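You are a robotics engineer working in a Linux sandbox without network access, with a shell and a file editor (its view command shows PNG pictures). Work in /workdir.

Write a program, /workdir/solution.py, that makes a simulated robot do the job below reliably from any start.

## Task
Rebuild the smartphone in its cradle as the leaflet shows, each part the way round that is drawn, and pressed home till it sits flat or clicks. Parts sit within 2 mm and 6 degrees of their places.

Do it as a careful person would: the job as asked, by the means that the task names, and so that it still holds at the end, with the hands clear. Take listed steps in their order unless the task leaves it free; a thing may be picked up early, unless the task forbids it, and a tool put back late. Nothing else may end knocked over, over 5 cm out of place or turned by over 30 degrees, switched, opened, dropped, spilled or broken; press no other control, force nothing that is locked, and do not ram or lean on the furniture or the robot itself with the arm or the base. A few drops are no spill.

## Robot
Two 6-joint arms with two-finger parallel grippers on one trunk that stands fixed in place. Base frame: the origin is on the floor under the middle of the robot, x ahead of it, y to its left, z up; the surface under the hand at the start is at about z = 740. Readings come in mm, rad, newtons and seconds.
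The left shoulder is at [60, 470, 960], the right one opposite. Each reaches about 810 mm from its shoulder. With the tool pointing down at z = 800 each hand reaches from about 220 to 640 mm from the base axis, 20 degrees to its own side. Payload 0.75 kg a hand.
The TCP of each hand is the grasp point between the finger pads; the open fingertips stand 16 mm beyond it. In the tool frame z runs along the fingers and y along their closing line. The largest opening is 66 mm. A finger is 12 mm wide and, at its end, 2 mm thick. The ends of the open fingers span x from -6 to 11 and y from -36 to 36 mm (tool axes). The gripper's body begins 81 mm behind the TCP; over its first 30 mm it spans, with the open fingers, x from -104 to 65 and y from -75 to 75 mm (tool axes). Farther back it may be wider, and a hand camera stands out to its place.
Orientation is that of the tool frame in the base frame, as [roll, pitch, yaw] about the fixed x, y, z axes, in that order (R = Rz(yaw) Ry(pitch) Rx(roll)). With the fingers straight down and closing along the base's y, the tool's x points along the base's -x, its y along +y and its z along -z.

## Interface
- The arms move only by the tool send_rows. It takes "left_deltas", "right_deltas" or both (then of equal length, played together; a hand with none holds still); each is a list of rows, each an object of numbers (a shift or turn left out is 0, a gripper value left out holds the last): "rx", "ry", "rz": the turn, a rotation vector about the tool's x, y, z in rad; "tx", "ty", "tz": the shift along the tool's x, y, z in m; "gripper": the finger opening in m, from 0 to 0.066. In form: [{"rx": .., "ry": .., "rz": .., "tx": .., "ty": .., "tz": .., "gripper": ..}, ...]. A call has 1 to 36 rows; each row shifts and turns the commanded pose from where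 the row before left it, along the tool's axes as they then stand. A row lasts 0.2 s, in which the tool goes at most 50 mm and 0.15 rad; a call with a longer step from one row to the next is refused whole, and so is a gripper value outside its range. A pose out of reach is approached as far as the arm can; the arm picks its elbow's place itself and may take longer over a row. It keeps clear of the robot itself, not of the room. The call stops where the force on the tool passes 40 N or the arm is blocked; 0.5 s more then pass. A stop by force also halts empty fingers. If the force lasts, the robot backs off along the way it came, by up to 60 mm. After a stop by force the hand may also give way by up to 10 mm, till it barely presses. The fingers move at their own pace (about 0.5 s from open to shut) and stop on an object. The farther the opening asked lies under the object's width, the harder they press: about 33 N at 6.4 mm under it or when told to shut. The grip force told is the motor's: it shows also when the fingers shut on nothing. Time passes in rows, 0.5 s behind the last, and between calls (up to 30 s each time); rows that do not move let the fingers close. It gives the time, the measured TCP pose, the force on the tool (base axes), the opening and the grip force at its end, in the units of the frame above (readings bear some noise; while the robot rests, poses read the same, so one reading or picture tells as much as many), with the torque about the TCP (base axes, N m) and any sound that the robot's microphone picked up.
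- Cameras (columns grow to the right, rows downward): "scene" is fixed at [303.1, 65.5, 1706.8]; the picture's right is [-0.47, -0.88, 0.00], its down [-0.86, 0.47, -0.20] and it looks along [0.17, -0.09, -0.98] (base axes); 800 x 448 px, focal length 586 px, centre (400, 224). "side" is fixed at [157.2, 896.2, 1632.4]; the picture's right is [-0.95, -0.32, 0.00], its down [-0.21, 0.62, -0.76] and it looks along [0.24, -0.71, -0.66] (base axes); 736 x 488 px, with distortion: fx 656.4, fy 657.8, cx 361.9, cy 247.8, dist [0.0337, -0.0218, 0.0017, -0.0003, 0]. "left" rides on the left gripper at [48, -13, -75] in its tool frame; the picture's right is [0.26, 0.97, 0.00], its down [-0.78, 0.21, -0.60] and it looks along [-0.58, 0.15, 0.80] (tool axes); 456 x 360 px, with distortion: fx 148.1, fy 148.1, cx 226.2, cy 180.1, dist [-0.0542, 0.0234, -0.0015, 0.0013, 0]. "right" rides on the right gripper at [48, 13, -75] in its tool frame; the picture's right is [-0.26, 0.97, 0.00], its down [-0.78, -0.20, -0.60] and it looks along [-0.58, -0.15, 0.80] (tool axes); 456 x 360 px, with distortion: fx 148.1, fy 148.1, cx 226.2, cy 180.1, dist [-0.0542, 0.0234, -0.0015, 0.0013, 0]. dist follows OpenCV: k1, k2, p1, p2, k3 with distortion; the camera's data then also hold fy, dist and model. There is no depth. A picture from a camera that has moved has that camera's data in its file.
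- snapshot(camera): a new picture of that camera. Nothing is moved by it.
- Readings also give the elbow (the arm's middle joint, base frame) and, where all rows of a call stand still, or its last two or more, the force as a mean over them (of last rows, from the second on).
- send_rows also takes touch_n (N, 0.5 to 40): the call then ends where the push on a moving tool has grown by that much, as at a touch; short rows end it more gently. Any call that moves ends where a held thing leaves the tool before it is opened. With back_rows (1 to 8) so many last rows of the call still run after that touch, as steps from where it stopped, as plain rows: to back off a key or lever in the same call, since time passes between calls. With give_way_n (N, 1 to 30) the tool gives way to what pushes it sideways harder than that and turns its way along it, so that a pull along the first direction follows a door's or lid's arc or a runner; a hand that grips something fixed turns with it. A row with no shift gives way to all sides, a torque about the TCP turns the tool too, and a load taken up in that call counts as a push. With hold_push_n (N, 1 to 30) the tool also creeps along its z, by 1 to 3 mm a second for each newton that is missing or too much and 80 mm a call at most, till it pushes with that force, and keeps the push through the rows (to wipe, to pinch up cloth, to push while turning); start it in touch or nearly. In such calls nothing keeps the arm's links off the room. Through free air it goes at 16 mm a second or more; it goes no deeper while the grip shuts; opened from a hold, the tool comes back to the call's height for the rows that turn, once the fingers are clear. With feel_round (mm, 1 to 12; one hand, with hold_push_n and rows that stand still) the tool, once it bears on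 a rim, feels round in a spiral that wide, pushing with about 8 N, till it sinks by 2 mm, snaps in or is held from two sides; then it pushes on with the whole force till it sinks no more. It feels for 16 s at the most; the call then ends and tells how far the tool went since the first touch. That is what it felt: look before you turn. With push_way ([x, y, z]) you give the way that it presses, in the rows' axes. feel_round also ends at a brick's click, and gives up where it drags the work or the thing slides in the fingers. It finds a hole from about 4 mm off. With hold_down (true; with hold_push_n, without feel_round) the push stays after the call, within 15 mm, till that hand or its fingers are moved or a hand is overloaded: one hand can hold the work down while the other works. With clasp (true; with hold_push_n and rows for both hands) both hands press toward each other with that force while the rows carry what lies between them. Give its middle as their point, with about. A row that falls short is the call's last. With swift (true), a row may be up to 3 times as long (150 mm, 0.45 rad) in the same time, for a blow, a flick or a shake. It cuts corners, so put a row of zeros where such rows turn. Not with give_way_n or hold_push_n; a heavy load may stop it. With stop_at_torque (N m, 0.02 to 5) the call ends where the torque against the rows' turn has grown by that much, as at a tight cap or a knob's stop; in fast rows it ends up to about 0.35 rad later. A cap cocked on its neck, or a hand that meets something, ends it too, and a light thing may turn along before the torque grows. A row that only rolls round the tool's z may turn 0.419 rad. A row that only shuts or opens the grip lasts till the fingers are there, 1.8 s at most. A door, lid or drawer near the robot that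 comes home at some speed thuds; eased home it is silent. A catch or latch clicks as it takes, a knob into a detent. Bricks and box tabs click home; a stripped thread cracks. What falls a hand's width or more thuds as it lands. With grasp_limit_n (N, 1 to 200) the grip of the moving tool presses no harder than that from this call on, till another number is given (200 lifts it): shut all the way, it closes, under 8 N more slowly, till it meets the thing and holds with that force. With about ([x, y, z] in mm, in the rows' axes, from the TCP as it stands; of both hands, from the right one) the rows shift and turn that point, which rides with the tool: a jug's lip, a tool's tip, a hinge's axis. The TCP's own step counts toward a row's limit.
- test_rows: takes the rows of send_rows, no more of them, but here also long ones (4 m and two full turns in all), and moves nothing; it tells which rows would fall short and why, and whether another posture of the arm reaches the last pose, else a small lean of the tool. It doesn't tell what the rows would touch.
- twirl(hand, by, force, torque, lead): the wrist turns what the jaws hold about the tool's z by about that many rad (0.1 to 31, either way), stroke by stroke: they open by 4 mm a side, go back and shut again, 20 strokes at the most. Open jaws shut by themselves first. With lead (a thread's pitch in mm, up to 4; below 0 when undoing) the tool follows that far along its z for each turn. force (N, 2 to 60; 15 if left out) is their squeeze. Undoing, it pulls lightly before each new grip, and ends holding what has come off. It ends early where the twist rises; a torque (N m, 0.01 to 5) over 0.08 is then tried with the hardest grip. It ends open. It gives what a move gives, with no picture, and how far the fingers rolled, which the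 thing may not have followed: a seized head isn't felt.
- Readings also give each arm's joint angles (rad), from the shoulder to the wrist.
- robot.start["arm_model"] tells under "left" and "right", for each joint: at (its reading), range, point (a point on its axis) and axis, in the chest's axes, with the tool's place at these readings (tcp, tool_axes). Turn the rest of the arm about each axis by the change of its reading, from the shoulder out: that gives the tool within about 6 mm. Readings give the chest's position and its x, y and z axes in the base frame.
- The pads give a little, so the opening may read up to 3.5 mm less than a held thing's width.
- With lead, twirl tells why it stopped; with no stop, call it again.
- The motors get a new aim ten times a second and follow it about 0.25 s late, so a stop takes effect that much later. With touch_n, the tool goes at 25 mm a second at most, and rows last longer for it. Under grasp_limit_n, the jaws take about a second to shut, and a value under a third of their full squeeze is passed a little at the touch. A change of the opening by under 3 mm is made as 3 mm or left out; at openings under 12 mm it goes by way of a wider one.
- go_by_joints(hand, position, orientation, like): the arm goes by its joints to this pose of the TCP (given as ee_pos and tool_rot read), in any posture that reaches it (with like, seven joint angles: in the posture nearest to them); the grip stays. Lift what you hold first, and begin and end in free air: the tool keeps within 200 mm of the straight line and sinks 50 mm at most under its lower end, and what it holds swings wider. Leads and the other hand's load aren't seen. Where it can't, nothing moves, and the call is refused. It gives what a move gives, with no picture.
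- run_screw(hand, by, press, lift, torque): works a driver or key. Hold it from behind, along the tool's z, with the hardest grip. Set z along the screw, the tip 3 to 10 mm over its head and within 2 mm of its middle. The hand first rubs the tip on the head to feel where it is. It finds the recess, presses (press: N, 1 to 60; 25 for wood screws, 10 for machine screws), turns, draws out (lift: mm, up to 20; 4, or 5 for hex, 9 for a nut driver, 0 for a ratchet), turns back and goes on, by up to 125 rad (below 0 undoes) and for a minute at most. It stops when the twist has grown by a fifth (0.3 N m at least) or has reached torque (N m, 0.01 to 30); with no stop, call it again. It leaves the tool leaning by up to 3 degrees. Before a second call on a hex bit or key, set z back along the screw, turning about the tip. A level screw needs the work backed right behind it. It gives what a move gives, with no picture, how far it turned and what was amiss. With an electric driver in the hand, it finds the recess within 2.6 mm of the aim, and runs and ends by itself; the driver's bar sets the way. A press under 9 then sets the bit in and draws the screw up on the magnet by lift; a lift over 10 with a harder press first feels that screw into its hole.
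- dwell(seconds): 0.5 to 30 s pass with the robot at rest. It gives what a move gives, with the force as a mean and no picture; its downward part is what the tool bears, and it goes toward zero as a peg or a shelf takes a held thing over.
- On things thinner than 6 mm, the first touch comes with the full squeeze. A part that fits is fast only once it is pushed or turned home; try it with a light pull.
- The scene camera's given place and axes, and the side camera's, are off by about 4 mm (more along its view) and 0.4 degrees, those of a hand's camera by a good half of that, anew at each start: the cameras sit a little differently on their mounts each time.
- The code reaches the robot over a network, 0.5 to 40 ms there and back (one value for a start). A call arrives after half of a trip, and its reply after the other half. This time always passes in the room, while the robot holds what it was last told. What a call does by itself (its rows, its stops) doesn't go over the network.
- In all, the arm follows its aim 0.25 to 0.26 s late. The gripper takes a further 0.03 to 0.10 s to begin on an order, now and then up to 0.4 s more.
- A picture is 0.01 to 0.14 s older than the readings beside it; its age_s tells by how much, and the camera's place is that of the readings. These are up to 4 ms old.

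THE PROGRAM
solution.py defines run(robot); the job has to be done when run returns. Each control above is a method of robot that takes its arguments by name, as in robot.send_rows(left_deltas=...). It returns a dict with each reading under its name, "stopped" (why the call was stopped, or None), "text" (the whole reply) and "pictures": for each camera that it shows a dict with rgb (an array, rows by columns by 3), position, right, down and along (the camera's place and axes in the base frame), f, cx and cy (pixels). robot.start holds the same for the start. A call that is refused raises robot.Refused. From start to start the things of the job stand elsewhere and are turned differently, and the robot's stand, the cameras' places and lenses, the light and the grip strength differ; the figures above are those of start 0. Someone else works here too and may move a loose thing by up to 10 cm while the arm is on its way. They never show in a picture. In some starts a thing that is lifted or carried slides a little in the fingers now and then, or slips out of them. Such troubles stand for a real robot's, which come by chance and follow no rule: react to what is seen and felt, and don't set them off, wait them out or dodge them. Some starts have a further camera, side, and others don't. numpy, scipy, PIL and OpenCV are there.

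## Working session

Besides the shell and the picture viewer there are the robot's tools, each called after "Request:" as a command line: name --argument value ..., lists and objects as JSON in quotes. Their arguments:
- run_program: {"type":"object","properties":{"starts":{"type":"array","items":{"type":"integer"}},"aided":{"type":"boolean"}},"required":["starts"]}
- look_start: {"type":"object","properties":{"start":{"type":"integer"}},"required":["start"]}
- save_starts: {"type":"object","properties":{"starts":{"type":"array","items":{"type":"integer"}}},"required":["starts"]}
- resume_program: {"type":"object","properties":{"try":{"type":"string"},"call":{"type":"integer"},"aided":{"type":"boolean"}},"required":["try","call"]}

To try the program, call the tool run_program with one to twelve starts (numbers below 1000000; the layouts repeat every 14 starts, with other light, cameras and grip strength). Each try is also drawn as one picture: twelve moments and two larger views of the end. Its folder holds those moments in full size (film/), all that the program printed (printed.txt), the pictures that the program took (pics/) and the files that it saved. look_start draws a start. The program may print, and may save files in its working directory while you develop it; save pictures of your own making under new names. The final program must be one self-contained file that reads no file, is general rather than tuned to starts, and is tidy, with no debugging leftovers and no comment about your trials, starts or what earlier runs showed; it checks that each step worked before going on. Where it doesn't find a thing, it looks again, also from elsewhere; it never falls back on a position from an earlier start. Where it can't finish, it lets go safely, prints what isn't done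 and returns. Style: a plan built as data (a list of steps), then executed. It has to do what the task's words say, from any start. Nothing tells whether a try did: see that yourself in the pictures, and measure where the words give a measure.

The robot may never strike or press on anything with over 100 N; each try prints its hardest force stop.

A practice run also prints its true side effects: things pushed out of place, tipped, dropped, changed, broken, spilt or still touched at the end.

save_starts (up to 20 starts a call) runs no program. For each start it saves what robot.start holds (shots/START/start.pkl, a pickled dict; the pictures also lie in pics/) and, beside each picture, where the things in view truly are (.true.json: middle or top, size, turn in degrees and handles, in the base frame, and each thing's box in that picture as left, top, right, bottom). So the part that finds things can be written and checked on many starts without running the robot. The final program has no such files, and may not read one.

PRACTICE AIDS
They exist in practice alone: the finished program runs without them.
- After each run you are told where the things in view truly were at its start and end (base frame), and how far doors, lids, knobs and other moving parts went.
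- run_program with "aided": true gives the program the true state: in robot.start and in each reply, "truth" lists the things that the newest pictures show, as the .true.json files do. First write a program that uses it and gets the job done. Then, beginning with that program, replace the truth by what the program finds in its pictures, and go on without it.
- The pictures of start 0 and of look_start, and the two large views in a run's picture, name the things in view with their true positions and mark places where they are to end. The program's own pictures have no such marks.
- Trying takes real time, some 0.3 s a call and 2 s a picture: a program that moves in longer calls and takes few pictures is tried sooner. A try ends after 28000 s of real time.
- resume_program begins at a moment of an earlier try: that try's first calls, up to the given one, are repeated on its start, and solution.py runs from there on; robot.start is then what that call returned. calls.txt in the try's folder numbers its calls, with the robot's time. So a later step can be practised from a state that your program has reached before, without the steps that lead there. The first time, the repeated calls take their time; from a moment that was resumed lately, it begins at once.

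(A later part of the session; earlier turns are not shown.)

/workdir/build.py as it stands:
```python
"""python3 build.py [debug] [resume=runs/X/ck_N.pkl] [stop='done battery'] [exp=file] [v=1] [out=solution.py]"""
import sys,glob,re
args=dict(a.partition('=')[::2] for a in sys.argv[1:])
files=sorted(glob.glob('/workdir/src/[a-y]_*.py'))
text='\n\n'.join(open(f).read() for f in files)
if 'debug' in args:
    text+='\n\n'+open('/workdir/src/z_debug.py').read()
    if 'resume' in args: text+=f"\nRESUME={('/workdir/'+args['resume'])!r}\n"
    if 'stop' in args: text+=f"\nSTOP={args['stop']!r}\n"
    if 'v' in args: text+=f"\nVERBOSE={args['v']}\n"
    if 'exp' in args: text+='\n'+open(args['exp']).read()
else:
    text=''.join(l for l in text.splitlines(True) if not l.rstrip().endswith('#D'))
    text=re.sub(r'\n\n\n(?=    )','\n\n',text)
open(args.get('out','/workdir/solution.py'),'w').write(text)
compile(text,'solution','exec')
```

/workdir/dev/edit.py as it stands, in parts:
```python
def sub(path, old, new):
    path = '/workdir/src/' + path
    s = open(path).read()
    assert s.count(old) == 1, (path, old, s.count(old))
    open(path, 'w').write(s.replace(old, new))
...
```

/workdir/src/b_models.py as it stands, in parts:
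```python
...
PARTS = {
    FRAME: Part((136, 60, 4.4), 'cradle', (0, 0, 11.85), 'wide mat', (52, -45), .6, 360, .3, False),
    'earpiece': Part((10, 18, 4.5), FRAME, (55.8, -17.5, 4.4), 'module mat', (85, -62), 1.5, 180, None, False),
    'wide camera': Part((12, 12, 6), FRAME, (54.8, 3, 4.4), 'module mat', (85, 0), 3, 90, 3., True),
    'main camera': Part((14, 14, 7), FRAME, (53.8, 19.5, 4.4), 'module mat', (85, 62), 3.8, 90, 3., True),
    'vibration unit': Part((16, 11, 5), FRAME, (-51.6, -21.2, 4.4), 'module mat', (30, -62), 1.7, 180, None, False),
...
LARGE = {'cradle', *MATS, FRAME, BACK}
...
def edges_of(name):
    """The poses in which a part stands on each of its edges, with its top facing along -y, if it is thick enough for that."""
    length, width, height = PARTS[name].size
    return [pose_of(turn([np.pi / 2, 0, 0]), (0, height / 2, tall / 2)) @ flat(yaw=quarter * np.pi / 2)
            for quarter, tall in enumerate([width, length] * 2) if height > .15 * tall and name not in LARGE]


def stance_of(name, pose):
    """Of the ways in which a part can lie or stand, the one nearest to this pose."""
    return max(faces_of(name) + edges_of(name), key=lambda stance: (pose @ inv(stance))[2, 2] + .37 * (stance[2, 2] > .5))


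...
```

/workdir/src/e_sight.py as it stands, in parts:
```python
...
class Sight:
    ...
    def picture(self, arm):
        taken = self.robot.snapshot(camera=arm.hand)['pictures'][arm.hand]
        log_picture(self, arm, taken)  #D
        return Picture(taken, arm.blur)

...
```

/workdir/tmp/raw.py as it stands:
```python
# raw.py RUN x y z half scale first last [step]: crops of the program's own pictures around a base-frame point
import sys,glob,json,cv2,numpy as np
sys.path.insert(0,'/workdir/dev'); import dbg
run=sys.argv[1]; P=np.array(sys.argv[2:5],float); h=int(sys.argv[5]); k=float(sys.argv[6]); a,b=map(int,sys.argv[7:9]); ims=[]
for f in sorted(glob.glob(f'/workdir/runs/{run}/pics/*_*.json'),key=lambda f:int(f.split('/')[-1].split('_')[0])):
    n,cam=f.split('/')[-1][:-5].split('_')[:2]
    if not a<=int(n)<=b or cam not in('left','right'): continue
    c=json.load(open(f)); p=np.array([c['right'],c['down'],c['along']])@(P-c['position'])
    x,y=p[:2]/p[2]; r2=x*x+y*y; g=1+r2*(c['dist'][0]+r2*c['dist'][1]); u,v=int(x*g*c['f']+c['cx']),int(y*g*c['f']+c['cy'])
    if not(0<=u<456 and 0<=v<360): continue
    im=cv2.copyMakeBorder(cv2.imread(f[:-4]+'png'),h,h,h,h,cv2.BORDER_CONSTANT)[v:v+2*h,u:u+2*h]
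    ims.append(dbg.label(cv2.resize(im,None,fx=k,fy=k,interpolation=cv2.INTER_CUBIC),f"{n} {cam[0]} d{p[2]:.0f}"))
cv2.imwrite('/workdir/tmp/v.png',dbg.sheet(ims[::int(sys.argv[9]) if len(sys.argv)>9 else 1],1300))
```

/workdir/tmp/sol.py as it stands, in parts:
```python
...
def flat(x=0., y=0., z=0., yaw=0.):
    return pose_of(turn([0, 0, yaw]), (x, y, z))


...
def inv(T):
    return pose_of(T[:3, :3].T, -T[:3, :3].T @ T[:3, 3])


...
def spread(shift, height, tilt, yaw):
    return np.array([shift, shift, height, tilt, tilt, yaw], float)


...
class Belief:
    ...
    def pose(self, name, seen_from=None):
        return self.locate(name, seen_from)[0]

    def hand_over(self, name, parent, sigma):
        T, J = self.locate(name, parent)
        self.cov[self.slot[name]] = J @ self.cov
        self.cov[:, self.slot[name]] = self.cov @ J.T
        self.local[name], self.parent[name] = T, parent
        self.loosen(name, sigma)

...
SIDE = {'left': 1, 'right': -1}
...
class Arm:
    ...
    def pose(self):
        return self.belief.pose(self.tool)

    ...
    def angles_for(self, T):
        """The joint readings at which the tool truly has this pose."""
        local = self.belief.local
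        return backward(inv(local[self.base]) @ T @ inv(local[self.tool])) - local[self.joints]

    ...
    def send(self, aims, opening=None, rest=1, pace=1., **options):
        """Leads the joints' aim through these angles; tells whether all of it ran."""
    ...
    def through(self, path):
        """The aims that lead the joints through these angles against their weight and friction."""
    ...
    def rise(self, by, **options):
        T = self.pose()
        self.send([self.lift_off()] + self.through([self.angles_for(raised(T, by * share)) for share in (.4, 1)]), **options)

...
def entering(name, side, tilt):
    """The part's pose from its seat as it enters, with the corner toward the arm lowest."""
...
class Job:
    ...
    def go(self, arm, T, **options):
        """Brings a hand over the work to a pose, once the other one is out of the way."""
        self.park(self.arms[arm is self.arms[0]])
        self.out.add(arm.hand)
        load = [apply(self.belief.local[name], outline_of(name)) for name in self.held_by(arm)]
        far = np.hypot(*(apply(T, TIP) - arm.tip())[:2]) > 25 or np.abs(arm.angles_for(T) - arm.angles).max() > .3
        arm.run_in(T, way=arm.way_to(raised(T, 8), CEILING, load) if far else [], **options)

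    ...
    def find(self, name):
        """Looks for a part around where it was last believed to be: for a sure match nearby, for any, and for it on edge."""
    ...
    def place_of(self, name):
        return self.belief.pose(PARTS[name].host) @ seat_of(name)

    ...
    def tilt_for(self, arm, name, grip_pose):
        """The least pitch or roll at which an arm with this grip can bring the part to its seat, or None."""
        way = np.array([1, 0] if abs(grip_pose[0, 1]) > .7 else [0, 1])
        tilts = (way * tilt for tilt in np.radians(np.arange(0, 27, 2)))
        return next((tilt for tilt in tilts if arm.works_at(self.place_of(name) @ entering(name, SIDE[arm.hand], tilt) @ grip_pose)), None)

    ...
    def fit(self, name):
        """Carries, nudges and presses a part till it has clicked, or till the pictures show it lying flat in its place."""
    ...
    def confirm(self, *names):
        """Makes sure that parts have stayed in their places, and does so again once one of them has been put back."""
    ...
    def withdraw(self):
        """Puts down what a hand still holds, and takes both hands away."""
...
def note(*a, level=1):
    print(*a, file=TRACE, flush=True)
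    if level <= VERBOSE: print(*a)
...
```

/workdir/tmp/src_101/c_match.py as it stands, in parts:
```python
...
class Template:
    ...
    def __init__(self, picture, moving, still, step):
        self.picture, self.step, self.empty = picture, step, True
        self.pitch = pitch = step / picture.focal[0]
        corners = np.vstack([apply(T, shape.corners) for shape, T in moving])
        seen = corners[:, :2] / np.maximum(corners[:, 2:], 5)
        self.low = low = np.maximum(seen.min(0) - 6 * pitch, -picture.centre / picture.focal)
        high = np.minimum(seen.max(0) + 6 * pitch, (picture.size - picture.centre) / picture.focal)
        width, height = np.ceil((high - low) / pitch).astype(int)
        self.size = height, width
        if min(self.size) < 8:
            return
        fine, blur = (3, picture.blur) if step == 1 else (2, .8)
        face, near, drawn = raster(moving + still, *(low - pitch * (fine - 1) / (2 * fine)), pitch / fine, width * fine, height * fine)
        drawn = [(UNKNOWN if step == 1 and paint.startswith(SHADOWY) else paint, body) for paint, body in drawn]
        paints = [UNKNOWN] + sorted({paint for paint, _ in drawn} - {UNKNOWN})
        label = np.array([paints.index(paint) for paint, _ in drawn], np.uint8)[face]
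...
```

Request:
resume_program --try "103_start155" --call 85 --aided true

```text
start 155: the program ran to its end; ended at 472 s after 142 calls; force stops 0; side effects: none; picture: runs/109_start155/film.png
truly, at the start (base frame, mm): screen frame middle [525.0, 181.0, 756.0], turned -90.0 degrees; earpiece middle [600.0, -229.0, 755.0], turned -86.0 degrees; loudspeaker middle [536.0, -109.0, 756.0], turned -86.0 degrees; vibration unit middle [545.0, -233.0, 756.0], turned -86.0 degrees; main board middle [388.0, 181.0, 755.0], turned -90.0 degrees; flat battery pack middle [388.0, 271.0, 756.0], turned -90.0 degrees; main camera middle [591.0, -105.0, 756.0], turned -86.0 degrees; wide camera middle [595.0, -167.0, 756.0], turned -86.0 degrees; charging socket block middle [540.0, -171.0, 756.0], turned -86.0 degrees; chip shield middle [483.0, -140.0, 754.0], turned -86.0 degrees; card reader middle [488.0, -210.0, 754.0], turned -86.0 degrees; board cover middle [425.0, -134.0, 754.0], turned -86.0 degrees; speaker cover middle [432.0, -224.0, 754.0], turned -86.0 degrees; back cover middle [562.0, 311.0, 750.0], turned 135.0 degrees; wide parts mat middle [473.0, 226.0, 746.0], turned -90.0 degrees; module mat middle [510.0, -173.0, 746.0], turned -86.0 degrees
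truly, at the end (base frame, mm): screen frame middle [540.0, 46.0, 761.0], turned -90.0 degrees; earpiece middle [595.0, 28.0, 764.0], turned 90.0 degrees; loudspeaker middle [536.0, -109.0, 756.0], turned -86.0 degrees; vibration unit middle [545.0, -233.0, 756.0], turned -86.0 degrees; main board middle [388.0, 181.0, 755.0], turned -90.0 degrees; flat battery pack middle [388.0, 271.0, 756.0], turned -90.0 degrees; main camera middle [591.0, -105.0, 756.0], turned -86.0 degrees; wide camera middle [595.0, -167.0, 756.0], turned -86.0 degrees; charging socket block middle [540.0, -171.0, 756.0], turned -86.0 degrees; chip shield middle [483.0, -140.0, 754.0], turned -86.0 degrees; card reader middle [488.0, -210.0, 754.0], turned -86.0 degrees; board cover middle [425.0, -134.0, 754.0], turned -86.0 degrees; speaker cover middle [432.0, -224.0, 754.0], turned -86.0 degrees; back cover middle [562.0, 311.0, 750.0], turned 135.0 degrees; wide plug middle [355.0, -458.0, 744.0], turned -90.0 degrees; wide parts mat middle [473.0, 226.0, 746.0], turned -90.0 degrees
earpiece [585.43  26.77 767.19 -68.76 -69.62 -68.72] {'on_edge': True, 'radius': 75}
LEG earpiece left cost 5.0 heading 46 lean -0 to [398.05   1.13   1.93]
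   at [ 0.28  0.57 -0.14] opening 22.5
   shut [ 0.24  1.88 -0.86] width 4.2 of 4.5
CK 145 held earpiece t=277 truth [581.0, 29.0, 790.0] yaw -179.0 tilt 91 [785.0, 795.0]
   see l earpiece        like 0.45 sup 0.39 shift [-0.06 -0.11  0.03] [ 0. -0.  0.] chi 0.1 blur 0.55
   see l earpiece        like 0.46 sup 0.46 shift [-0.07 -0.14  0.01] [-0. -0. -0.] chi 0.0 blur 0.55
   room 10
LEG earpiece left cost 2.5 heading -0 lean 80 to [400.46  20.19  -2.56]
   at [-0.22  0.19  0.6 ] opening 36.0
   shut [-1.19  0.36  0.3 ] width 16.9 of 18.0
CK 165 held earpiece t=323 truth [394.0, 2.0, 771.0] yaw 60.0 tilt 90 [766.0, 776.0]
   room 10
LEG earpiece left cost 8.5 heading 0 lean 20 tilt [ 0. 10.]
   see l earpiece        like 0.13 sup 0.01 shift [-0.3  -0.43 -0.03] [ 0.  0. -0.] chi 0.2 blur 0.55
   see l earpiece        like 0.13 sup 0.01 shift [-0.36 -0.53 -0.32] [9. 1. 2.] chi 0.3 blur 0.55
LEG earpiece right cost -35.5 heading -180 lean -36 to [399.92  40.64  -1.24]
   at [ 0.74 -0.82 -0.16] opening 36.0
   shut [ 0.65 -2.2  -0.54] width 16.6 of 18.0
CK 188 held earpiece t=374 truth [378.0, 16.0, 768.0] yaw 128.0 tilt 180 [766.0, 770.0]
   see r earpiece        like 0.27 sup 0.47 shift [ 0.02 -0.23  0.07] [0. 0. 0.] chi 0.3 blur 0.88
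   see r earpiece        like 0.26 sup 0.45 shift [ 0.04 -0.56  0.04] [1. 0. 1.] chi 0.2 blur 0.88
   room 10
LEG earpiece left cost 4.9 heading 0 lean 28 tilt [0. 6.]
   ends earpiece [-0.49 -0.83]
   see l earpiece        like -0.42 sup -0.17 shift [ 0.59 -1.78  0.01] [-0.  0. -2.] chi 0.8 blur 0.64
   see l earpiece        like 0.22 sup 0.07 shift [ 7.76 -0.52  0.07] [ -0.  24. -13.] chi 2.1 blur 0.64
LEG earpiece left cost 5.9 heading 0 lean 28 tilt [0. 6.]
   at [ 0.43  0.04 -0.09] opening 36.0
   shut [-0.22  0.83  0.33] width 16.9 of 18.0
CK 210 held earpiece t=422 truth [395.0, 34.0, 767.0] yaw 8.0 tilt 0 [764.0, 769.0]
   OFFSET earpiece [  -0.18    0.36    1.38 -150.81 -155.6    15.38]
  DRAWN earpiece True corner [-0.15 -0.12 -0.75] [-151. -156.   15.] worst [-0.32  0.19]
   room 10
  INSPECT earpiece 3 [-0.23  0.09 -0.24  8.29 -1.54 -3.11] misfit [ 0.26 -0.16]
CK 236 placed earpiece t=469 truth [595.0, 28.0, 764.0] yaw 90.0 tilt 0 [762.0, 767.0]
CK 236 done earpiece t=469 truth [595.0, 28.0, 764.0] yaw 90.0 tilt 0 [762.0, 767.0]
END calls 237 pictures 37 cpu 44
```

```bash
cd /workdir && cat > tmp/x125.py <<'E'
def experiment(job):
    name='main camera'
    job.belief.hand_over(name, None, spread(20, 20, .3, .5))
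    job.arms[0].rise(20)
    job.find(name)
    job.fit(name)
    job.confirm('earpiece')
    job.withdraw()
E
grep -n "^CK" runs/097_start125/trace.txt | tail -2; python3 build.py debug resume=runs/097_start125/ck_201.pkl exp=tmp/x125.py v=1
```

```text
385:CK 200 held main camera t=343 truth [397.0, 5.0, 770.0] yaw -91.0 tilt 0 [767.0, 774.0]
387:CK 201 dropped main camera t=346 truth [594.0, 66.0, 769.0] yaw -38.0 tilt 90 [762.0, 776.0]
```

Request:
resume_program --try "097_start125" --call 201 --aided true

```text
start 125: the program ran to its end; ended at 617 s after 127 calls; force stops 0; side effects: none; picture: runs/110_start125/film.png
truly, at the start (base frame, mm): screen frame middle [551.0, 245.0, 756.0], turned -99.0 degrees; earpiece middle [560.0, -238.0, 755.0], turned -93.0 degrees; loudspeaker middle [510.0, -111.0, 756.0], turned -93.0 degrees; vibration unit middle [505.0, -235.0, 756.0], turned -93.0 degrees; main board middle [415.0, 266.0, 755.0], turned -99.0 degrees; flat battery pack middle [429.0, 355.0, 756.0], turned -99.0 degrees; main camera middle [565.0, -114.0, 756.0], turned -93.0 degrees; wide camera middle [562.0, -176.0, 756.0], turned -93.0 degrees; charging socket block middle [507.0, -173.0, 756.0], turned -93.0 degrees; chip shield middle [454.0, -136.0, 754.0], turned -93.0 degrees; card reader middle [451.0, -206.0, 754.0], turned -93.0 degrees; board cover middle [398.0, -123.0, 754.0], turned -93.0 degrees; speaker cover middle [393.0, -213.0, 754.0], turned -93.0 degrees; back cover middle [602.0, 405.0, 748.0], turned 37.0 degrees; module mat middle [477.0, -172.0, 746.0], turned -93.0 degrees; wide plug middle [355.0, -458.0, 744.0], turned -90.0 degrees
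truly, at the end (base frame, mm): screen frame middle [540.0, 45.0, 761.0], turned -90.0 degrees; earpiece middle [596.0, 28.0, 764.0], turned -91.0 degrees; loudspeaker middle [510.0, -111.0, 756.0], turned -93.0 degrees; vibration unit middle [505.0, -235.0, 756.0], turned -93.0 degrees; main board middle [415.0, 266.0, 755.0], turned -99.0 degrees; flat battery pack middle [429.0, 355.0, 756.0], turned -99.0 degrees; main camera middle [594.0, 65.0, 766.0], turned 0.0 degrees; wide camera middle [595.0, 48.0, 765.0], turned -90.0 degrees; charging socket block middle [507.0, -173.0, 756.0], turned -93.0 degrees; chip shield middle [454.0, -136.0, 754.0], turned -93.0 degrees; card reader middle [451.0, -206.0, 754.0], turned -93.0 degrees; board cover middle [398.0, -123.0, 754.0], turned -93.0 degrees; speaker cover middle [393.0, -213.0, 754.0], turned -93.0 degrees; back cover middle [602.0, 405.0, 748.0], turned 37.0 degrees; wide plug middle [355.0, -458.0, 744.0], turned -90.0 degrees; wide parts mat middle [506.0, 297.0, 746.0], turned -99.0 degrees
FOUND main camera [599.75  62.29 769.21  86.2  -30.57 -30.56] {'on_edge': True, 'radius': 75}
LEG main camera left cost 7.7 heading 28 lean 0 to [400.    3.5   0. ]
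   OFFSET main camera [   2.63    3.26    6.98 1507.89 -515.8  -517.1 ]
   OFFSET main camera [   2.49    3.44    6.97 1507.98 -515.68 -516.95]
   at [ 0.84 -0.42 -0.44] opening 25.0
   shut [ 0.6   0.36 -1.1 ] width 5.8 of 7.0
CK 252 held main camera t=462 truth [594.0, 65.0, 795.0] yaw -42.0 tilt 101 [788.0, 803.0]
   room 10
LEG main camera left cost 2.5 heading 90 lean 80 to [400.95  20.39   1.85]
   at [ 0.15 -0.88 -0.36] opening 32.0
   shut [ 0.21  0.08 -0.22] width 12.8 of 14.0
CK 270 held main camera t=508 truth [398.0, 5.0, 773.0] yaw -4.0 tilt 90 [766.0, 780.0]
NEWS 521.2 ['stopped in row 5 (left hand): the held thing left the tool; the commanded pose is now the measured one']
CK 275 dropped main camera t=521 truth [432.0, 40.0, 743.0] yaw 97.0 tilt 0 [740.0, 747.0]
FOUND main camera [435.94  35.32 737.52  -0.55  -0.66  95.88] {'least_rating': 1.8}
LEG main camera left cost 5.4 heading -90 lean 36 tilt [6. 0.]
   at [0.7  0.27 0.44] opening 32.0
   shut [0.88 0.81 0.16] width 12.8 of 14.0
CK 288 held main camera t=542 truth [431.0, 40.0, 769.0] yaw 97.0 tilt 0 [765.0, 773.0]
  HOVER main camera 1 lift 0.0 [ 0.5  -0.32  3.55] [   0. -104.    0.]
   room 10
  SQUARE main camera 1.43 0.1
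  INSPECT main camera 3 [  0.25   0.39   0.94   5.83  -9.6  -12.43] misfit [0.48 1.04]
CK 306 placed main camera t=582 truth [594.0, 66.0, 767.0] yaw 0.0 tilt 0 [763.0, 770.0]
   push 7 [ 1.7  -0.74  1.19] F [-0.8  0.9  8.3] aim1 1.029 False
NEWS 594.6 ['heard: snap']
   push 12 [ 2.56 -0.94  2.62] F [ 2.4 -2.4 14.2] aim1 1.045 True
  PRESSED main camera 12 True
  SQUARE main camera 1.47 -0.2
  INSPECT main camera 3 [ -0.23  -0.03  -0.11 -15.64   7.88 -14.24] misfit [0.33 0.05]
CK 321 placed main camera t=605 truth [594.0, 65.0, 766.0] yaw 0.0 tilt 0 [762.0, 769.0]
CK 321 done main camera t=605 truth [594.0, 65.0, 766.0] yaw 0.0 tilt 0 [762.0, 769.0]
  INSPECT earpiece 3 [-0.21 -0.07  0.1  20.27 35.9  -3.41] misfit [0.24 0.46]
CK 327 done earpiece t=614 truth [596.0, 28.0, 764.0] yaw -91.0 tilt 0 [762.0, 767.0]
END calls 328 pictures 36 cpu 38
```

```bash
cd /workdir && grep -n "self.low\|tpl.low" src/*.py; awk 'length>140 && !/#D$/ {print FILENAME": "FNR": "length}' src/[a-y]*.py; cat > tmp/ed.py <<'E'
from edit import *
sub('c_match.py', """        self.low = low = np.maximum(seen.min(0) - 6 * pitch, -picture.centre / picture.focal)
""", """        low = np.maximum(seen.min(0) - 6 * pitch, -picture.centre / picture.focal)
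        self.low = low  #D
""")
sub('b_models.py', '''    """Of the ways in which a part can lie or stand, the one nearest to this pose."""''', '''    """Of the ways in which a part can lie or stand, the one nearest to this pose; up to 60 degrees it counts as lying."""''')
E
PYTHONPATH=dev python3 tmp/ed.py; cat > tmp/stress.py <<'E'
DROPS = set()
_insert = Job.insert
def insert(self, arm, name):
    rng = np.random.default_rng(int(abs(self.robot.start['left_ee_pos'][0]) * 10) + 1000 * list(PARTS).index(name))
    tilt = self.tilt_for(arm, name, inv(self.belief.local[name]))
    if name not in LARGE and name not in DROPS and tilt is not None and rng.random() < (.8 if edges_of(name) else .3):
        DROPS.add(name)
        T = flat(rng.uniform(-25, 0), rng.uniform(-12, 12), 24) @ self.place_of(name) @ entering(name, SIDE[arm.hand], tilt) @ inv(self.belief.local[name])
        self.go(arm, T)
        arm.holding = 0.
        arm.send(arm.through([arm.angles_for(flat(rng.uniform(-25, 0), rng.uniform(-15, 15), 3) @ T)]), opening=arm.opening + 12, rest=3)
        self.robot.snapshot(camera='scene')
        note('TESTDROP', name, level=0)
        raise Dropped
    return _insert(self, arm, name)
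Job.insert = insert
E
python3 build.py debug exp=tmp/stress.py v=-1; cp -r src tmp/src_110
```

```text
src/c_match.py:100:        self.low = low = np.maximum(seen.min(0) - 6 * pitch, -picture.centre / picture.focal)
src/z_debug.py:15:    x, y = np.meshgrid(tpl.low[0] + tpl.pitch * np.arange(w), tpl.low[1] + tpl.pitch * np.arange(h))
src/e_sight.py: 171: 145
```

Request:
run_program --starts '[112,115,118,121,124,128]' --aided true

```text
start 112: the program ran to its end; ended at 144 s after 73 calls; force stops 0; side effects: none; picture: runs/111_start112/film.png
truly, at the start (base frame, mm): screen frame middle [553.0, 212.0, 756.0], turned -92.0 degrees; earpiece middle [559.0, -226.0, 755.0], turned -86.0 degrees; loudspeaker middle [496.0, -106.0, 756.0], turned -86.0 degrees; vibration unit middle [504.0, -230.0, 756.0], turned -86.0 degrees; main board middle [416.0, 217.0, 755.0], turned -92.0 degrees; flat battery pack middle [420.0, 307.0, 756.0], turned -92.0 degrees; main camera middle [551.0, -102.0, 756.0], turned -86.0 degrees; wide camera middle [555.0, -164.0, 756.0], turned -86.0 degrees; charging socket block middle [500.0, -168.0, 756.0], turned -86.0 degrees; chip shield middle [443.0, -137.0, 754.0], turned -86.0 degrees; card reader middle [447.0, -207.0, 754.0], turned -86.0 degrees; board cover middle [385.0, -131.0, 754.0], turned -86.0 degrees; speaker cover middle [391.0, -220.0, 754.0], turned -86.0 degrees; back cover middle [399.0, 62.0, 744.0], turned 5.0 degrees; module mat middle [470.0, -170.0, 746.0], turned -86.0 degrees; wide parts mat middle [503.0, 259.0, 746.0], turned -92.0 degrees
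truly, at the end (base frame, mm): screen frame middle [540.0, 45.0, 761.0], turned -90.0 degrees; earpiece middle [658.0, -48.0, 742.0], turned 1.0 degrees; loudspeaker middle [496.0, -106.0, 756.0], turned -86.0 degrees; vibration unit middle [504.0, -230.0, 756.0], turned -86.0 degrees; main board middle [416.0, 217.0, 755.0], turned -92.0 degrees; flat battery pack middle [420.0, 307.0, 756.0], turned -92.0 degrees; main camera middle [551.0, -102.0, 756.0], turned -86.0 degrees; wide camera middle [555.0, -164.0, 756.0], turned -86.0 degrees; charging socket block middle [500.0, -168.0, 756.0], turned -86.0 degrees; chip shield middle [443.0, -137.0, 754.0], turned -86.0 degrees; card reader middle [447.0, -207.0, 754.0], turned -86.0 degrees; board cover middle [385.0, -131.0, 754.0], turned -86.0 degrees; speaker cover middle [391.0, -220.0, 754.0], turned -86.0 degrees; back cover middle [399.0, 62.0, 744.0], turned 5.0 degrees; module mat middle [470.0, -170.0, 746.0], turned -86.0 degrees; wide plug middle [355.0, -458.0, 744.0], turned -90.0 degrees
Traceback (most recent call last):
  File "solution.py", line 1843, in run
    try: experiment(job)
         ~~~~~~~~~~^^^^^
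  File "solution.py", line 1832, in experiment
    action(job, *names)
    ~~~~~~^^^^^^^^^^^^^
  File "solution.py", line 1715, in fit
    raise Unfinished(f'the {name} could not be fitted')
<run_path>.Unfinished: the earpiece could not be fitted

END calls 73 pictures 20 cpu 27

start 115: the program ran to its end; ended at 903 s after 387 calls; force stops 0; side effects: none; picture: runs/111_start115/film.png
truly, at the start (base frame, mm): screen frame middle [570.0, 210.0, 756.0], turned -80.0 degrees; earpiece middle [604.0, -277.0, 755.0], turned -97.0 degrees; loudspeaker middle [564.0, -147.0, 756.0], turned -97.0 degrees; vibration unit middle [549.0, -270.0, 756.0], turned -97.0 degrees; main board middle [435.0, 186.0, 755.0], turned -80.0 degrees; flat battery pack middle [419.0, 274.0, 756.0], turned -80.0 degrees; main camera middle [619.0, -154.0, 756.0], turned -97.0 degrees; wide camera middle [611.0, -216.0, 756.0], turned -97.0 degrees; charging socket block middle [557.0, -209.0, 756.0], turned -97.0 degrees; chip shield middle [506.0, -167.0, 754.0], turned -97.0 degrees; card reader middle [498.0, -237.0, 754.0], turned -97.0 degrees; board cover middle [451.0, -151.0, 754.0], turned -97.0 degrees; speaker cover middle [440.0, -240.0, 754.0], turned -97.0 degrees; back cover middle [595.0, 354.0, 748.0], turned 80.0 degrees; module mat middle [527.0, -205.0, 746.0], turned -97.0 degrees; wide parts mat middle [510.0, 245.0, 746.0], turned -80.0 degrees
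truly, at the end (base frame, mm): screen frame middle [540.0, 45.0, 761.0], turned -90.0 degrees; earpiece middle [595.0, 27.0, 764.0], turned -90.0 degrees; loudspeaker middle [564.0, -147.0, 756.0], turned -97.0 degrees; vibration unit middle [549.0, -270.0, 756.0], turned -97.0 degrees; main board middle [435.0, 186.0, 755.0], turned -80.0 degrees; flat battery pack middle [419.0, 274.0, 756.0], turned -80.0 degrees; main camera middle [619.0, -154.0, 756.0], turned -97.0 degrees; wide camera middle [402.0, 34.0, 746.0], turned 97.0 degrees; charging socket block middle [557.0, -209.0, 756.0], turned -97.0 degrees; chip shield middle [506.0, -167.0, 754.0], turned -97.0 degrees; card reader middle [498.0, -237.0, 754.0], turned -97.0 degrees; board cover middle [451.0, -151.0, 754.0], turned -97.0 degrees; speaker cover middle [440.0, -240.0, 754.0], turned -97.0 degrees; back cover middle [595.0, 354.0, 748.0], turned 80.0 degrees; module mat middle [527.0, -205.0, 746.0], turned -97.0 degrees; wide parts mat middle [510.0, 245.0, 746.0], turned -80.0 degrees
Traceback (most recent call last):
  File "solution.py", line 1843, in run
    try: experiment(job)
         ~~~~~~~~~~^^^^^
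  File "solution.py", line 1832, in experiment
    action(job, *names)
    ~~~~~~^^^^^^^^^^^^^
  File "solution.py", line 1704, in fit
    elif self.carry(name, leg):
         ~~~~~~~~~~^^^^^^^^^^^
  File "solution.py", line 1597, in carry
    if not self.pick(leg.arm, name, leg.grip):
           ~~~~~~~~~^^^^^^^^^^^^^^^^^^^^^^^^^
  File "solution.py", line 1433, in pick
    self.find(name)
    ~~~~~~~~~^^^^^^
  File "solution.py", line 1228, in find
    raise Unfinished(f'the {name} was not found')
<run_path>.Unfinished: the wide camera was not found

END calls 387 pictures 105 cpu 195

start 118: the program ran to its end; ended at 2595 s after 1302 calls; force stops 0; side effects: none; picture: runs/111_start118/film.png
truly, at the start (base frame, mm): screen frame middle [540.0, 188.0, 756.0], turned -101.0 degrees; earpiece middle [575.0, -265.0, 755.0], turned -100.0 degrees; loudspeaker middle [542.0, -134.0, 756.0], turned -100.0 degrees; vibration unit middle [521.0, -256.0, 756.0], turned -100.0 degrees; main board middle [405.0, 215.0, 755.0], turned -101.0 degrees; flat battery pack middle [423.0, 303.0, 756.0], turned -101.0 degrees; main camera middle [596.0, -143.0, 756.0], turned -100.0 degrees; wide camera middle [585.0, -204.0, 756.0], turned -100.0 degrees; charging socket block middle [531.0, -195.0, 756.0], turned -100.0 degrees; chip shield middle [483.0, -151.0, 754.0], turned -100.0 degrees; card reader middle [471.0, -220.0, 754.0], turned -100.0 degrees; board cover middle [428.0, -131.0, 754.0], turned -100.0 degrees; speaker cover middle [413.0, -220.0, 754.0], turned -100.0 degrees; back cover middle [523.0, 305.0, 750.0], turned -15.0 degrees; module mat middle [501.0, -190.0, 746.0], turned -100.0 degrees; wide plug middle [354.0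, -458.0, 744.0], turned -90.0 degrees
truly, at the end (base frame, mm): screen frame middle [540.0, 45.0, 761.0], turned -90.0 degrees; loudspeaker middle [488.0, 60.0, 765.0], turned -90.0 degrees; main board middle [572.0, 45.0, 764.0], turned -90.0 degrees; flat battery pack middle [529.0, 45.0, 765.0], turned -90.0 degrees; main camera middle [594.0, 64.0, 766.0], turned -90.0 degrees; wide camera middle [595.0, 48.0, 765.0], turned -90.0 degrees; charging socket block middle [488.0, 39.0, 765.0], turned -90.0 degrees; chip shield middle [572.0, 56.0, 766.0], turned -92.0 degrees; card reader middle [572.0, 31.0, 766.0], turned 90.0 degrees; board cover middle [572.0, 45.0, 768.0], turned -90.0 degrees; speaker cover middle [488.0, 45.0, 768.0], turned -89.0 degrees; back cover middle [540.0, 45.0, 766.0], turned -90.0 degrees; wide plug middle [354.0, -458.0, 744.0], turned -90.0 degrees; wide parts mat middle [498.0, 241.0, 746.0], turned -101.0 degrees; module mat middle [501.0, -190.0, 746.0], turned -100.0 degrees; charging lead middle [266.0, -511.0, 742.0]
FINISHED
END calls 1302 pictures 337 cpu 480

start 121: the program ran to its end; ended at 1564 s after 856 calls; force stops 0; side effects: none; picture: runs/111_start121/film.png
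truly, at the start (base frame, mm): screen frame middle [531.0, 227.0, 756.0], turned -88.0 degrees; earpiece middle [579.0, -154.0, 755.0], turned -87.0 degrees; loudspeaker middle [518.0, -33.0, 756.0], turned -87.0 degrees; vibration unit middle [524.0, -157.0, 756.0], turned -87.0 degrees; main board middle [394.0, 222.0, 755.0], turned -88.0 degrees; flat battery pack middle [391.0, 312.0, 756.0], turned -88.0 degrees; main camera middle [573.0, -30.0, 756.0], turned -87.0 degrees; wide camera middle [576.0, -92.0, 756.0], turned -87.0 degrees; charging socket block middle [521.0, -95.0, 756.0], turned -87.0 degrees; chip shield middle [464.0, -63.0, 754.0], turned -87.0 degrees; card reader middle [468.0, -133.0, 754.0], turned -87.0 degrees; board cover middle [407.0, -56.0, 754.0], turned -87.0 degrees; speaker cover middle [412.0, -146.0, 754.0], turned -87.0 degrees; back cover middle [514.0, 391.0, 749.0], turned -15.0 degrees; module mat middle [491.0, -96.0, 746.0], turned -87.0 degrees; wide parts mat middle [477.0, 270.0, 746.0], turned -88.0 degrees
truly, at the end (base frame, mm): screen frame middle [540.0, 95.0, 761.0], turned -90.0 degrees; earpiece middle [596.0, 77.0, 764.0], turned -91.0 degrees; loudspeaker middle [489.0, 111.0, 765.0], turned -90.0 degrees; vibration unit middle [488.0, 73.0, 765.0], turned -90.0 degrees; main board middle [572.0, 95.0, 764.0], turned -90.0 degrees; flat battery pack middle [529.0, 95.0, 765.0], turned -90.0 degrees; main camera middle [594.0, 114.0, 766.0], turned -89.0 degrees; wide camera middle [595.0, 98.0, 765.0], turned -90.0 degrees; charging socket block middle [489.0, 89.0, 765.0], turned -90.0 degrees; chip shield middle [572.0, 106.0, 766.0], turned -92.0 degrees; board cover middle [572.0, 95.0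, 768.0], turned -90.0 degrees; back cover middle [540.0, 95.0, 766.0], turned -90.0 degrees; wide plug middle [354.0, -408.0, 744.0], turned -90.0 degrees; wide parts mat middle [477.0, 270.0, 746.0], turned -88.0 degrees; charging lead middle [266.0, -461.0, 742.0]; narrow plug middle [355.0, -512.0, 744.0], turned -90.0 degrees
FINISHED
END calls 856 pictures 220 cpu 220

start 124: the program ran to its end; ended at 2099 s after 1083 calls; force stops 4, the hardest at 40 N; side effects: none; picture: runs/111_start124/film.png
truly, at the start (base frame, mm): screen frame middle [522.0, 227.0, 756.0], turned -100.0 degrees; earpiece middle [538.0, -220.0, 755.0], turned -104.0 degrees; loudspeaker middle [515.0, -86.0, 756.0], turned -104.0 degrees; vibration unit middle [484.0, -207.0, 756.0], turned -104.0 degrees; main board middle [387.0, 252.0, 755.0], turned -100.0 degrees; flat battery pack middle [403.0, 340.0, 756.0], turned -100.0 degrees; main camera middle [568.0, -100.0, 756.0], turned -104.0 degrees; wide camera middle [553.0, -160.0, 756.0], turned -104.0 degrees; charging socket block middle [499.0, -146.0, 756.0], turned -104.0 degrees; chip shield middle [455.0, -99.0, 754.0], turned -104.0 degrees; card reader middle [438.0, -167.0, 754.0], turned -104.0 degrees; board cover middle [402.0, -75.0, 754.0], turned -104.0 degrees; speaker cover middle [380.0, -162.0, 754.0], turned -104.0 degrees; back cover middle [548.0, 382.0, 749.0], turned -79.0 degrees; module mat middle [470.0, -139.0, 746.0], turned -104.0 degrees; wide plug middle [354.0, -458.0, 744.0], turned -90.0 degrees
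truly, at the end (base frame, mm): screen frame middle [540.0, 45.0, 761.0], turned -90.0 degrees; earpiece middle [596.0, 27.0, 764.0], turned 90.0 degrees; loudspeaker middle [488.0, 60.0, 765.0], turned -90.0 degrees; vibration unit middle [489.0, 23.0, 765.0], turned -90.0 degrees; main board middle [572.0, 45.0, 764.0], turned -90.0 degrees; flat battery pack middle [529.0, 44.0, 765.0], turned -90.0 degrees; main camera middle [594.0, 64.0, 766.0], turned -90.0 degrees; wide camera middle [595.0, 48.0, 765.0], turned -90.0 degrees; charging socket block middle [489.0, 39.0, 765.0], turned -89.0 degrees; chip shield middle [572.0, 56.0, 766.0], turned -89.0 degrees; card reader middle [572.0, 31.0, 766.0], turned -90.0 degrees; board cover middle [572.0, 45.0, 768.0], turned -90.0 degrees; speaker cover middle [489.0, 45.0, 768.0], turned -90.0 degrees; back cover middle [540.0, 45.0, 766.0], turned -90.0 degrees; wide plug middle [354.0, -458.0, 744.0], turned -90.0 degrees; wide parts mat middle [479.0, 281.0, 746.0], turned -100.0 degrees
FINISHED
END calls 1083 pictures 276 cpu 364

start 128: the program ran to its end; ended at 997 s after 532 calls; force stops 0; side effects: none; picture: runs/111_start128/film.png
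truly, at the start (base frame, mm): screen frame middle [552.0, 103.0, 756.0], turned -78.0 degrees; earpiece middle [548.0, -359.0, 755.0], turned -104.0 degrees; loudspeaker middle [526.0, -225.0, 756.0], turned -104.0 degrees; vibration unit middle [495.0, -345.0, 756.0], turned -104.0 degrees; main board middle [418.0, 75.0, 755.0], turned -78.0 degrees; flat battery pack middle [400.0, 163.0, 756.0], turned -78.0 degrees; main camera middle [579.0, -239.0, 756.0], turned -104.0 degrees; wide camera middle [564.0, -299.0, 756.0], turned -104.0 degrees; charging socket block middle [510.0, -285.0, 756.0], turned -104.0 degrees; chip shield middle [466.0, -238.0, 754.0], turned -104.0 degrees; card reader middle [448.0, -306.0, 754.0], turned -104.0 degrees; board cover middle [413.0, -214.0, 754.0], turned -104.0 degrees; speaker cover middle [391.0, -301.0, 754.0], turned -104.0 degrees; back cover middle [525.0, 219.0, 750.0], turned -93.0 degrees; wide plug middle [354.0, -558.0, 744.0], turned -90.0 degrees; module mat middle [481.0, -278.0, 746.0], turned -104.0 degrees
truly, at the end (base frame, mm): screen frame middle [540.0, -55.0, 761.0], turned -90.0 degrees; earpiece middle [596.0, -73.0, 764.0], turned -90.0 degrees; loudspeaker middle [526.0, -225.0, 756.0], turned -104.0 degrees; vibration unit middle [495.0, -345.0, 756.0], turned -104.0 degrees; main board middle [420.0, 75.0, 755.0], turned -78.0 degrees; flat battery pack middle [402.0, 163.0, 756.0], turned -79.0 degrees; main camera middle [579.0, -239.0, 756.0], turned -104.0 degrees; wide camera middle [578.0, -57.0, 768.0], turned -88.0 degrees; charging socket block middle [510.0, -285.0, 756.0], turned -104.0 degrees; chip shield middle [466.0, -238.0, 754.0], turned -104.0 degrees; card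 reader middle [448.0, -306.0, 754.0], turned -104.0 degrees; board cover middle [413.0, -214.0, 754.0], turned -104.0 degrees; speaker cover middle [391.0, -301.0, 754.0], turned -104.0 degrees; back cover middle [528.0, 216.0, 750.0], turned -95.0 degrees; wide parts mat middle [494.0, 135.0, 746.0], turned -79.0 degrees; round cell middle [622.0, 425.0, 778.0], turned -90.0 degrees
Traceback (most recent call last):
  File "solution.py", line 1843, in run
    try: experiment(job)
         ~~~~~~~~~~^^^^^
  File "solution.py", line 1832, in experiment
    action(job, *names)
    ~~~~~~^^^^^^^^^^^^^
  File "solution.py", line 1715, in fit
    raise Unfinished(f'the {name} could not be fitted')
<run_path>.Unfinished: the wide camera could not be fitted

END calls 532 pictures 117 cpu 157
```

```bash
cd /workdir; for s in 112 115 118 121 124 128; do echo "$s drops $(grep -c TESTDROP runs/111_start$s/trace.txt)"; done; F='TESTDROP|FOUND|LEG|^CK|NEWS|shut|SHIFT|NUDGE|INSPECT'; echo == 115; sed -n '/done earpiece/,$p' runs/111_start115/trace.txt | grep -E "$F" | cut -c1-130 | tail -22; echo == 128; sed -n '/done earpiece/,$p' runs/111_start128/trace.txt | grep -E "$F" | cut -c1-130 | head -30; echo == 124; grep -B12 "NEWS.*force" runs/111_start124/trace.txt | grep -E "$F" | cut -c1-190 | head -12
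```

```text
112 drops 1
115 drops 2
118 drops 7
121 drops 5
124 drops 7
128 drops 2
== 115
   shut [-0.05  1.23 -0.05] width 11.2 of 12.0
CK 179 held wide camera t=349 truth [403.0, 8.0, 768.0] yaw -89.0 tilt 0 [765.0, 771.0]
TESTDROP wide camera
CK 182 dropped wide camera t=354 truth [566.0, 47.0, 765.0] yaw -47.0 tilt 180 [762.0, 768.0]
FOUND wide camera [561.83  39.91 768.22 164.8  -72.43   0.  ] {'least_rating': 1.8}
LEG wide camera left cost -35.5 heading 0 lean -36 to [399.92  -0.64  -1.46]
   shut [-0.77 -0.11 -0.07] width 11.4 of 12.0
CK 197 held wide camera t=393 truth [565.0, 49.0, 786.0] yaw -47.0 tilt 179 [783.0, 790.0]
LEG wide camera left cost 4.0 heading 0 lean 36 tilt [0. 0.]
FOUND wide camera [ 391.08  -57.94  745.9  -108.69  143.46    0.03] {'least_rating': 1.8}
LEG wide camera right cost -35.8 heading -90 lean -44 to [399.74  22.03  -2.47]
   shut [-1.33 -1.68 -0.4 ] width 10.9 of 12.0
CK 225 held wide camera t=458 truth [394.0, -52.0, 768.0] yaw 74.0 tilt 179 [764.0, 771.0]
LEG wide camera left cost 10.4 heading 180 lean 28 to [380.    20.     0.52]
LEG wide camera right cost -36.0 heading -180 lean -44 to [399.74  22.03  -1.24]
   shut [ 0.79 -1.02 -0.71] width 11.2 of 12.0
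CK 246 held wide camera t=507 truth [398.0, 40.0, 768.0] yaw 9.0 tilt 179 [765.0, 771.0]
LEG wide camera left cost 4.0 heading 0 lean 36 tilt [0. 0.]
FOUND wide camera [ 499.48    9.4   760.05 -151.82   96.71   -0.04] {'least_rating': 1.8}
LEG wide camera right cost -37.8 heading -90 lean -44 to [399.74  22.03  -2.47]
   shut [-1.92 -2.06 -4.27] width 17.4 of 12.0
LEG wide camera left cost -36.7 heading 0 lean -44 to [399.74  -2.03  -1.46]
== 128
CK 108 done earpiece t=200 truth [596.0, -73.0, 764.0] yaw -90.0 tilt 0 [762.0, 767.0]
LEG wide camera right cost 0.5 heading 0 lean 36 tilt [0. 0.]
   shut [-0.84 -1.18 -0.27] width 10.7 of 12.0
CK 117 held wide camera t=217 truth [562.0, -297.0, 782.0] yaw -105.0 tilt 0 [779.0, 785.0]
TESTDROP wide camera
CK 120 dropped wide camera t=222 truth [578.0, -57.0, 768.0] yaw -88.0 tilt 90 [762.0, 774.0]
FOUND wide camera [580.88 -54.79 761.58   1.41  -1.32 -50.19] {}
LEG wide camera right cost 16.2 heading 90 lean 36 to [400.   0.   0.]
LEG wide camera right cost 9.2 heading -90 lean -36 to [400.   0.   0.]
FOUND wide camera [576.42 222.83 750.9    1.17   0.29 -44.34] {}
LEG wide camera left cost 8.3 heading 0 lean 28 to [400.   0.   0.]
   shut [ 0.72  6.49 -2.29] width 7.0 of 12.0
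LEG wide camera left cost 16.4 heading 0 lean 36 to [400.   0.   0.]
   shut [-2.02 -0.13 -2.82] width 29.9 of 12.0
LEG wide camera left cost 18.7 heading 0 lean 20 to [400.   0.   0.]
   shut [-1.08  7.79 -2.9 ] width 6.1 of 12.0
LEG wide camera left cost 20.7 heading 0 lean 28 to [400.   0.   0.]
   shut [-2.04  4.17 -2.61] width 6.7 of 12.0
LEG wide camera left cost 22.5 heading 0 lean 36 to [400.   0.   0.]
   shut [-4.1  -1.98 -2.4 ] width 6.4 of 12.0
LEG wide camera left cost 23.5 heading 90 lean 28 to [360.     0.     2.09]
   shut [-1.63  0.29 -2.06] width 6.7 of 12.0
LEG wide camera left cost 25.6 heading 90 lean 20 to [360.    20.     1.83]
   shut [-1.57  1.26 -1.68] width 7.0 of 12.0
LEG wide camera left cost 27.0 heading 90 lean 36 to [360.    20.     2.09]
   shut [-1.22  1.22 -1.51] width 5.8 of 12.0
LEG wide camera left cost 29.5 heading 0 lean 20 to [400.   0.   0.]
   shut [-1.54  5.24 -1.86] width 6.7 of 12.0
LEG wide camera left cost 32.5 heading 0 lean 28 to [400.   0.   0.]
   shut [-1.13  0.86 -1.44] width 6.4 of 12.0
== 124
NEWS 1094.6 ['stopped in row 6 (right hand): the force on the tool passed its limit at 40 N (the readings are from after the stop); the commanded pose is now the measured one']
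NEWS 1103.5 ['stopped in row 6 (right hand): the force on the tool passed its limit at 40 N (the readings are from after the stop); the commanded pose is now the measured one']
NEWS 1105.5 ['stopped in row 6 (right hand): the force on the tool passed its limit at 40 N (the readings are from after the stop); the commanded pose is now the measured one']
NEWS 1107.5 ['stopped in row 6 (right hand): the force on the tool passed its limit at 40 N (the readings are from after the stop); the commanded pose is now the measured one']
```

```bash
cd /workdir && n=$(grep -n "NEWS.*force" runs/111_start124/trace.txt | head -1 | cut -d: -f1); head -$((n+40)) runs/111_start124/trace.txt | grep -E "TESTDROP|FOUND|LEG|^CK|NEWS|shut|run t=|OFFSET" | tail -22 | cut -c1-125; echo; for b in 092 097 102; do echo $b $(grep -c "^CK.*dropped" runs/${b}_*/trace.txt | cut -d: -f2); done; n=$(ls runs/111_start115/pics/*.png | wc -l); python3 tmp/raw.py 111_start115 402 34 746 22 4 400 2000 2
```

```text
NEWS 1107.5 ['stopped in row 6 (right hand): the force on the tool passed its limit at 40 N (the readings are from after the 
   run t=1107.5 miss [ -4.09  -0.08 -10.04] [-10.63   4.15   5.97] F [-5.2 -5.5  4.4] sag [ -6.   2. -12. -16.   5.  -1.] q [
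   shut [ -4.09  -0.08 -10.04] width 23.2 of 18.0
LEG loudspeaker left cost -35.8 heading 0 lean -44 to [399.74  17.97  -1.46]
   run t=1125.0 miss [-3.66 -0.15  0.38] [-0.07  9.66 -6.82] F [-0.1  1.6  2.5] sag [-1.  1.  6. -1. -1. -1.] q [-1.    0.9  
   OFFSET loudspeaker [ -26.27  -53.46  -14.09 3105.     13.22 -144.55]
   run t=1128.3 miss [-4.17 -2.38 -5.35] [-1.67 11.28 -2.88] F [-3.1  7.7  5.3] sag [-2.  1.  4. -2.  3. -2.] q [-1.01  0.92 
   run t=1130.0 miss [-3.34  0.81 -5.89] [ 6.95 12.68  4.02] F [-2.5  6.2  7.7] sag [-3.  1.  3. -0.  5. -1.] q [-1.01  0.92 
   run t=1131.8 miss [-3.02  1.93 -5.63] [-0.57 11.44  3.79] F [-1.8  5.4  7. ] sag [-4.  1.  2. -0.  7.  0.] q [-1.01  0.93 
   OFFSET loudspeaker [ -26.29  -53.49  -14.14 3100.53   36.65 -131.64]
   run t=1135.6 miss [ 2.03 -1.71  5.32] [-5.62 -9.71 -9.54] F [-3.9  9.   3. ] sag [-3.  1.  4. -2.  4. -3.] q [-1.02  0.95 
   run t=1137.4 miss [ 3.03 -0.7   3.38] [-0.69 -9.21  1.79] F [-4.7  8.6  3.9] sag [-2.  1.  4. -2.  2. -2.] q [-1.02  0.94 
   run t=1139.2 miss [ 1.99 -0.34  2.71] [-3.81 -7.93  0.21] F [-6.3  8.3  3.1] sag [-1.  1.  5. -3. -0. -1.] q [-1.02  0.94 
   run t=1140.9 miss [ 1.37 -0.85  2.1 ] [-2.92 -3.87  1.92] F [-5.5  8.7  3.9] sag [-1.  1.  6. -4. -2. -1.] q [-1.02  0.94 
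   run t=1142.7 miss [ 1.23  1.87 -5.5 ] [ 0.32  5.44 -6.94] F [-9.   9.8 10.6] sag [-0.  1.  4. -5. -1. -3.] q [-1.02  0.95 
   run t=1144.4 miss [ 1.9   2.53 -2.27] [-0.22  2.74  7.59] F [-8.9 10.6  8.4] sag [ 0.  1.  4. -5.  0. -2.] q [-1.02  0.95 
   run t=1146.2 miss [ 1.81  2.08 -2.13] [2.42 0.76 2.48] F [-9.6 10.8 10. ] sag [ 1.  2.  3. -5.  1. -1.] q [-1.02  0.95  1.
   run t=1148.0 miss [ 1.81  2.43 -1.8 ] [2.2  0.74 2.33] F [-9.6 10.9 10.2] sag [ 1.  3.  3. -4.  1. -0.] q [-1.02  0.96  1.
   run t=1149.7 miss [ 2.08  2.7  -1.56] [ 1.65  1.01 -0.37] F [-10.9  12.3  11.5] sag [ 2.  3.  2. -4.  2.  0.] q [-1.02  0.
   run t=1151.5 miss [ 2.21  2.53 -1.47] [5.32 2.19 7.31] F [-9.4  9.1  9.5] sag [ 2.  4.  2. -3.  3.  2.] q [-1.02  0.95  1.
   run t=1153.2 miss [ 2.16  2.47 -1.12] [-3.46  5.02  5.08] F [-10.9  12.    9.8] sag [ 3.  5.  2. -5.  4.  4.] q [-1.02  0.
   run t=1155.0 miss [ 2.11  1.91 -0.97] [ 6.85 -1.74  2.42] F [-8.9  8.3  9.4] sag [ 4.  6.  1. -1.  3.  5.] q [-1.02  0.95 

092 0 0 0 0 0 1 3 2 0 1 0 3
097 3 1 0 0 0 0 0 0 0 0 3 0
102 0 0 0 2 1 3 0 0 0 1 1 4
```

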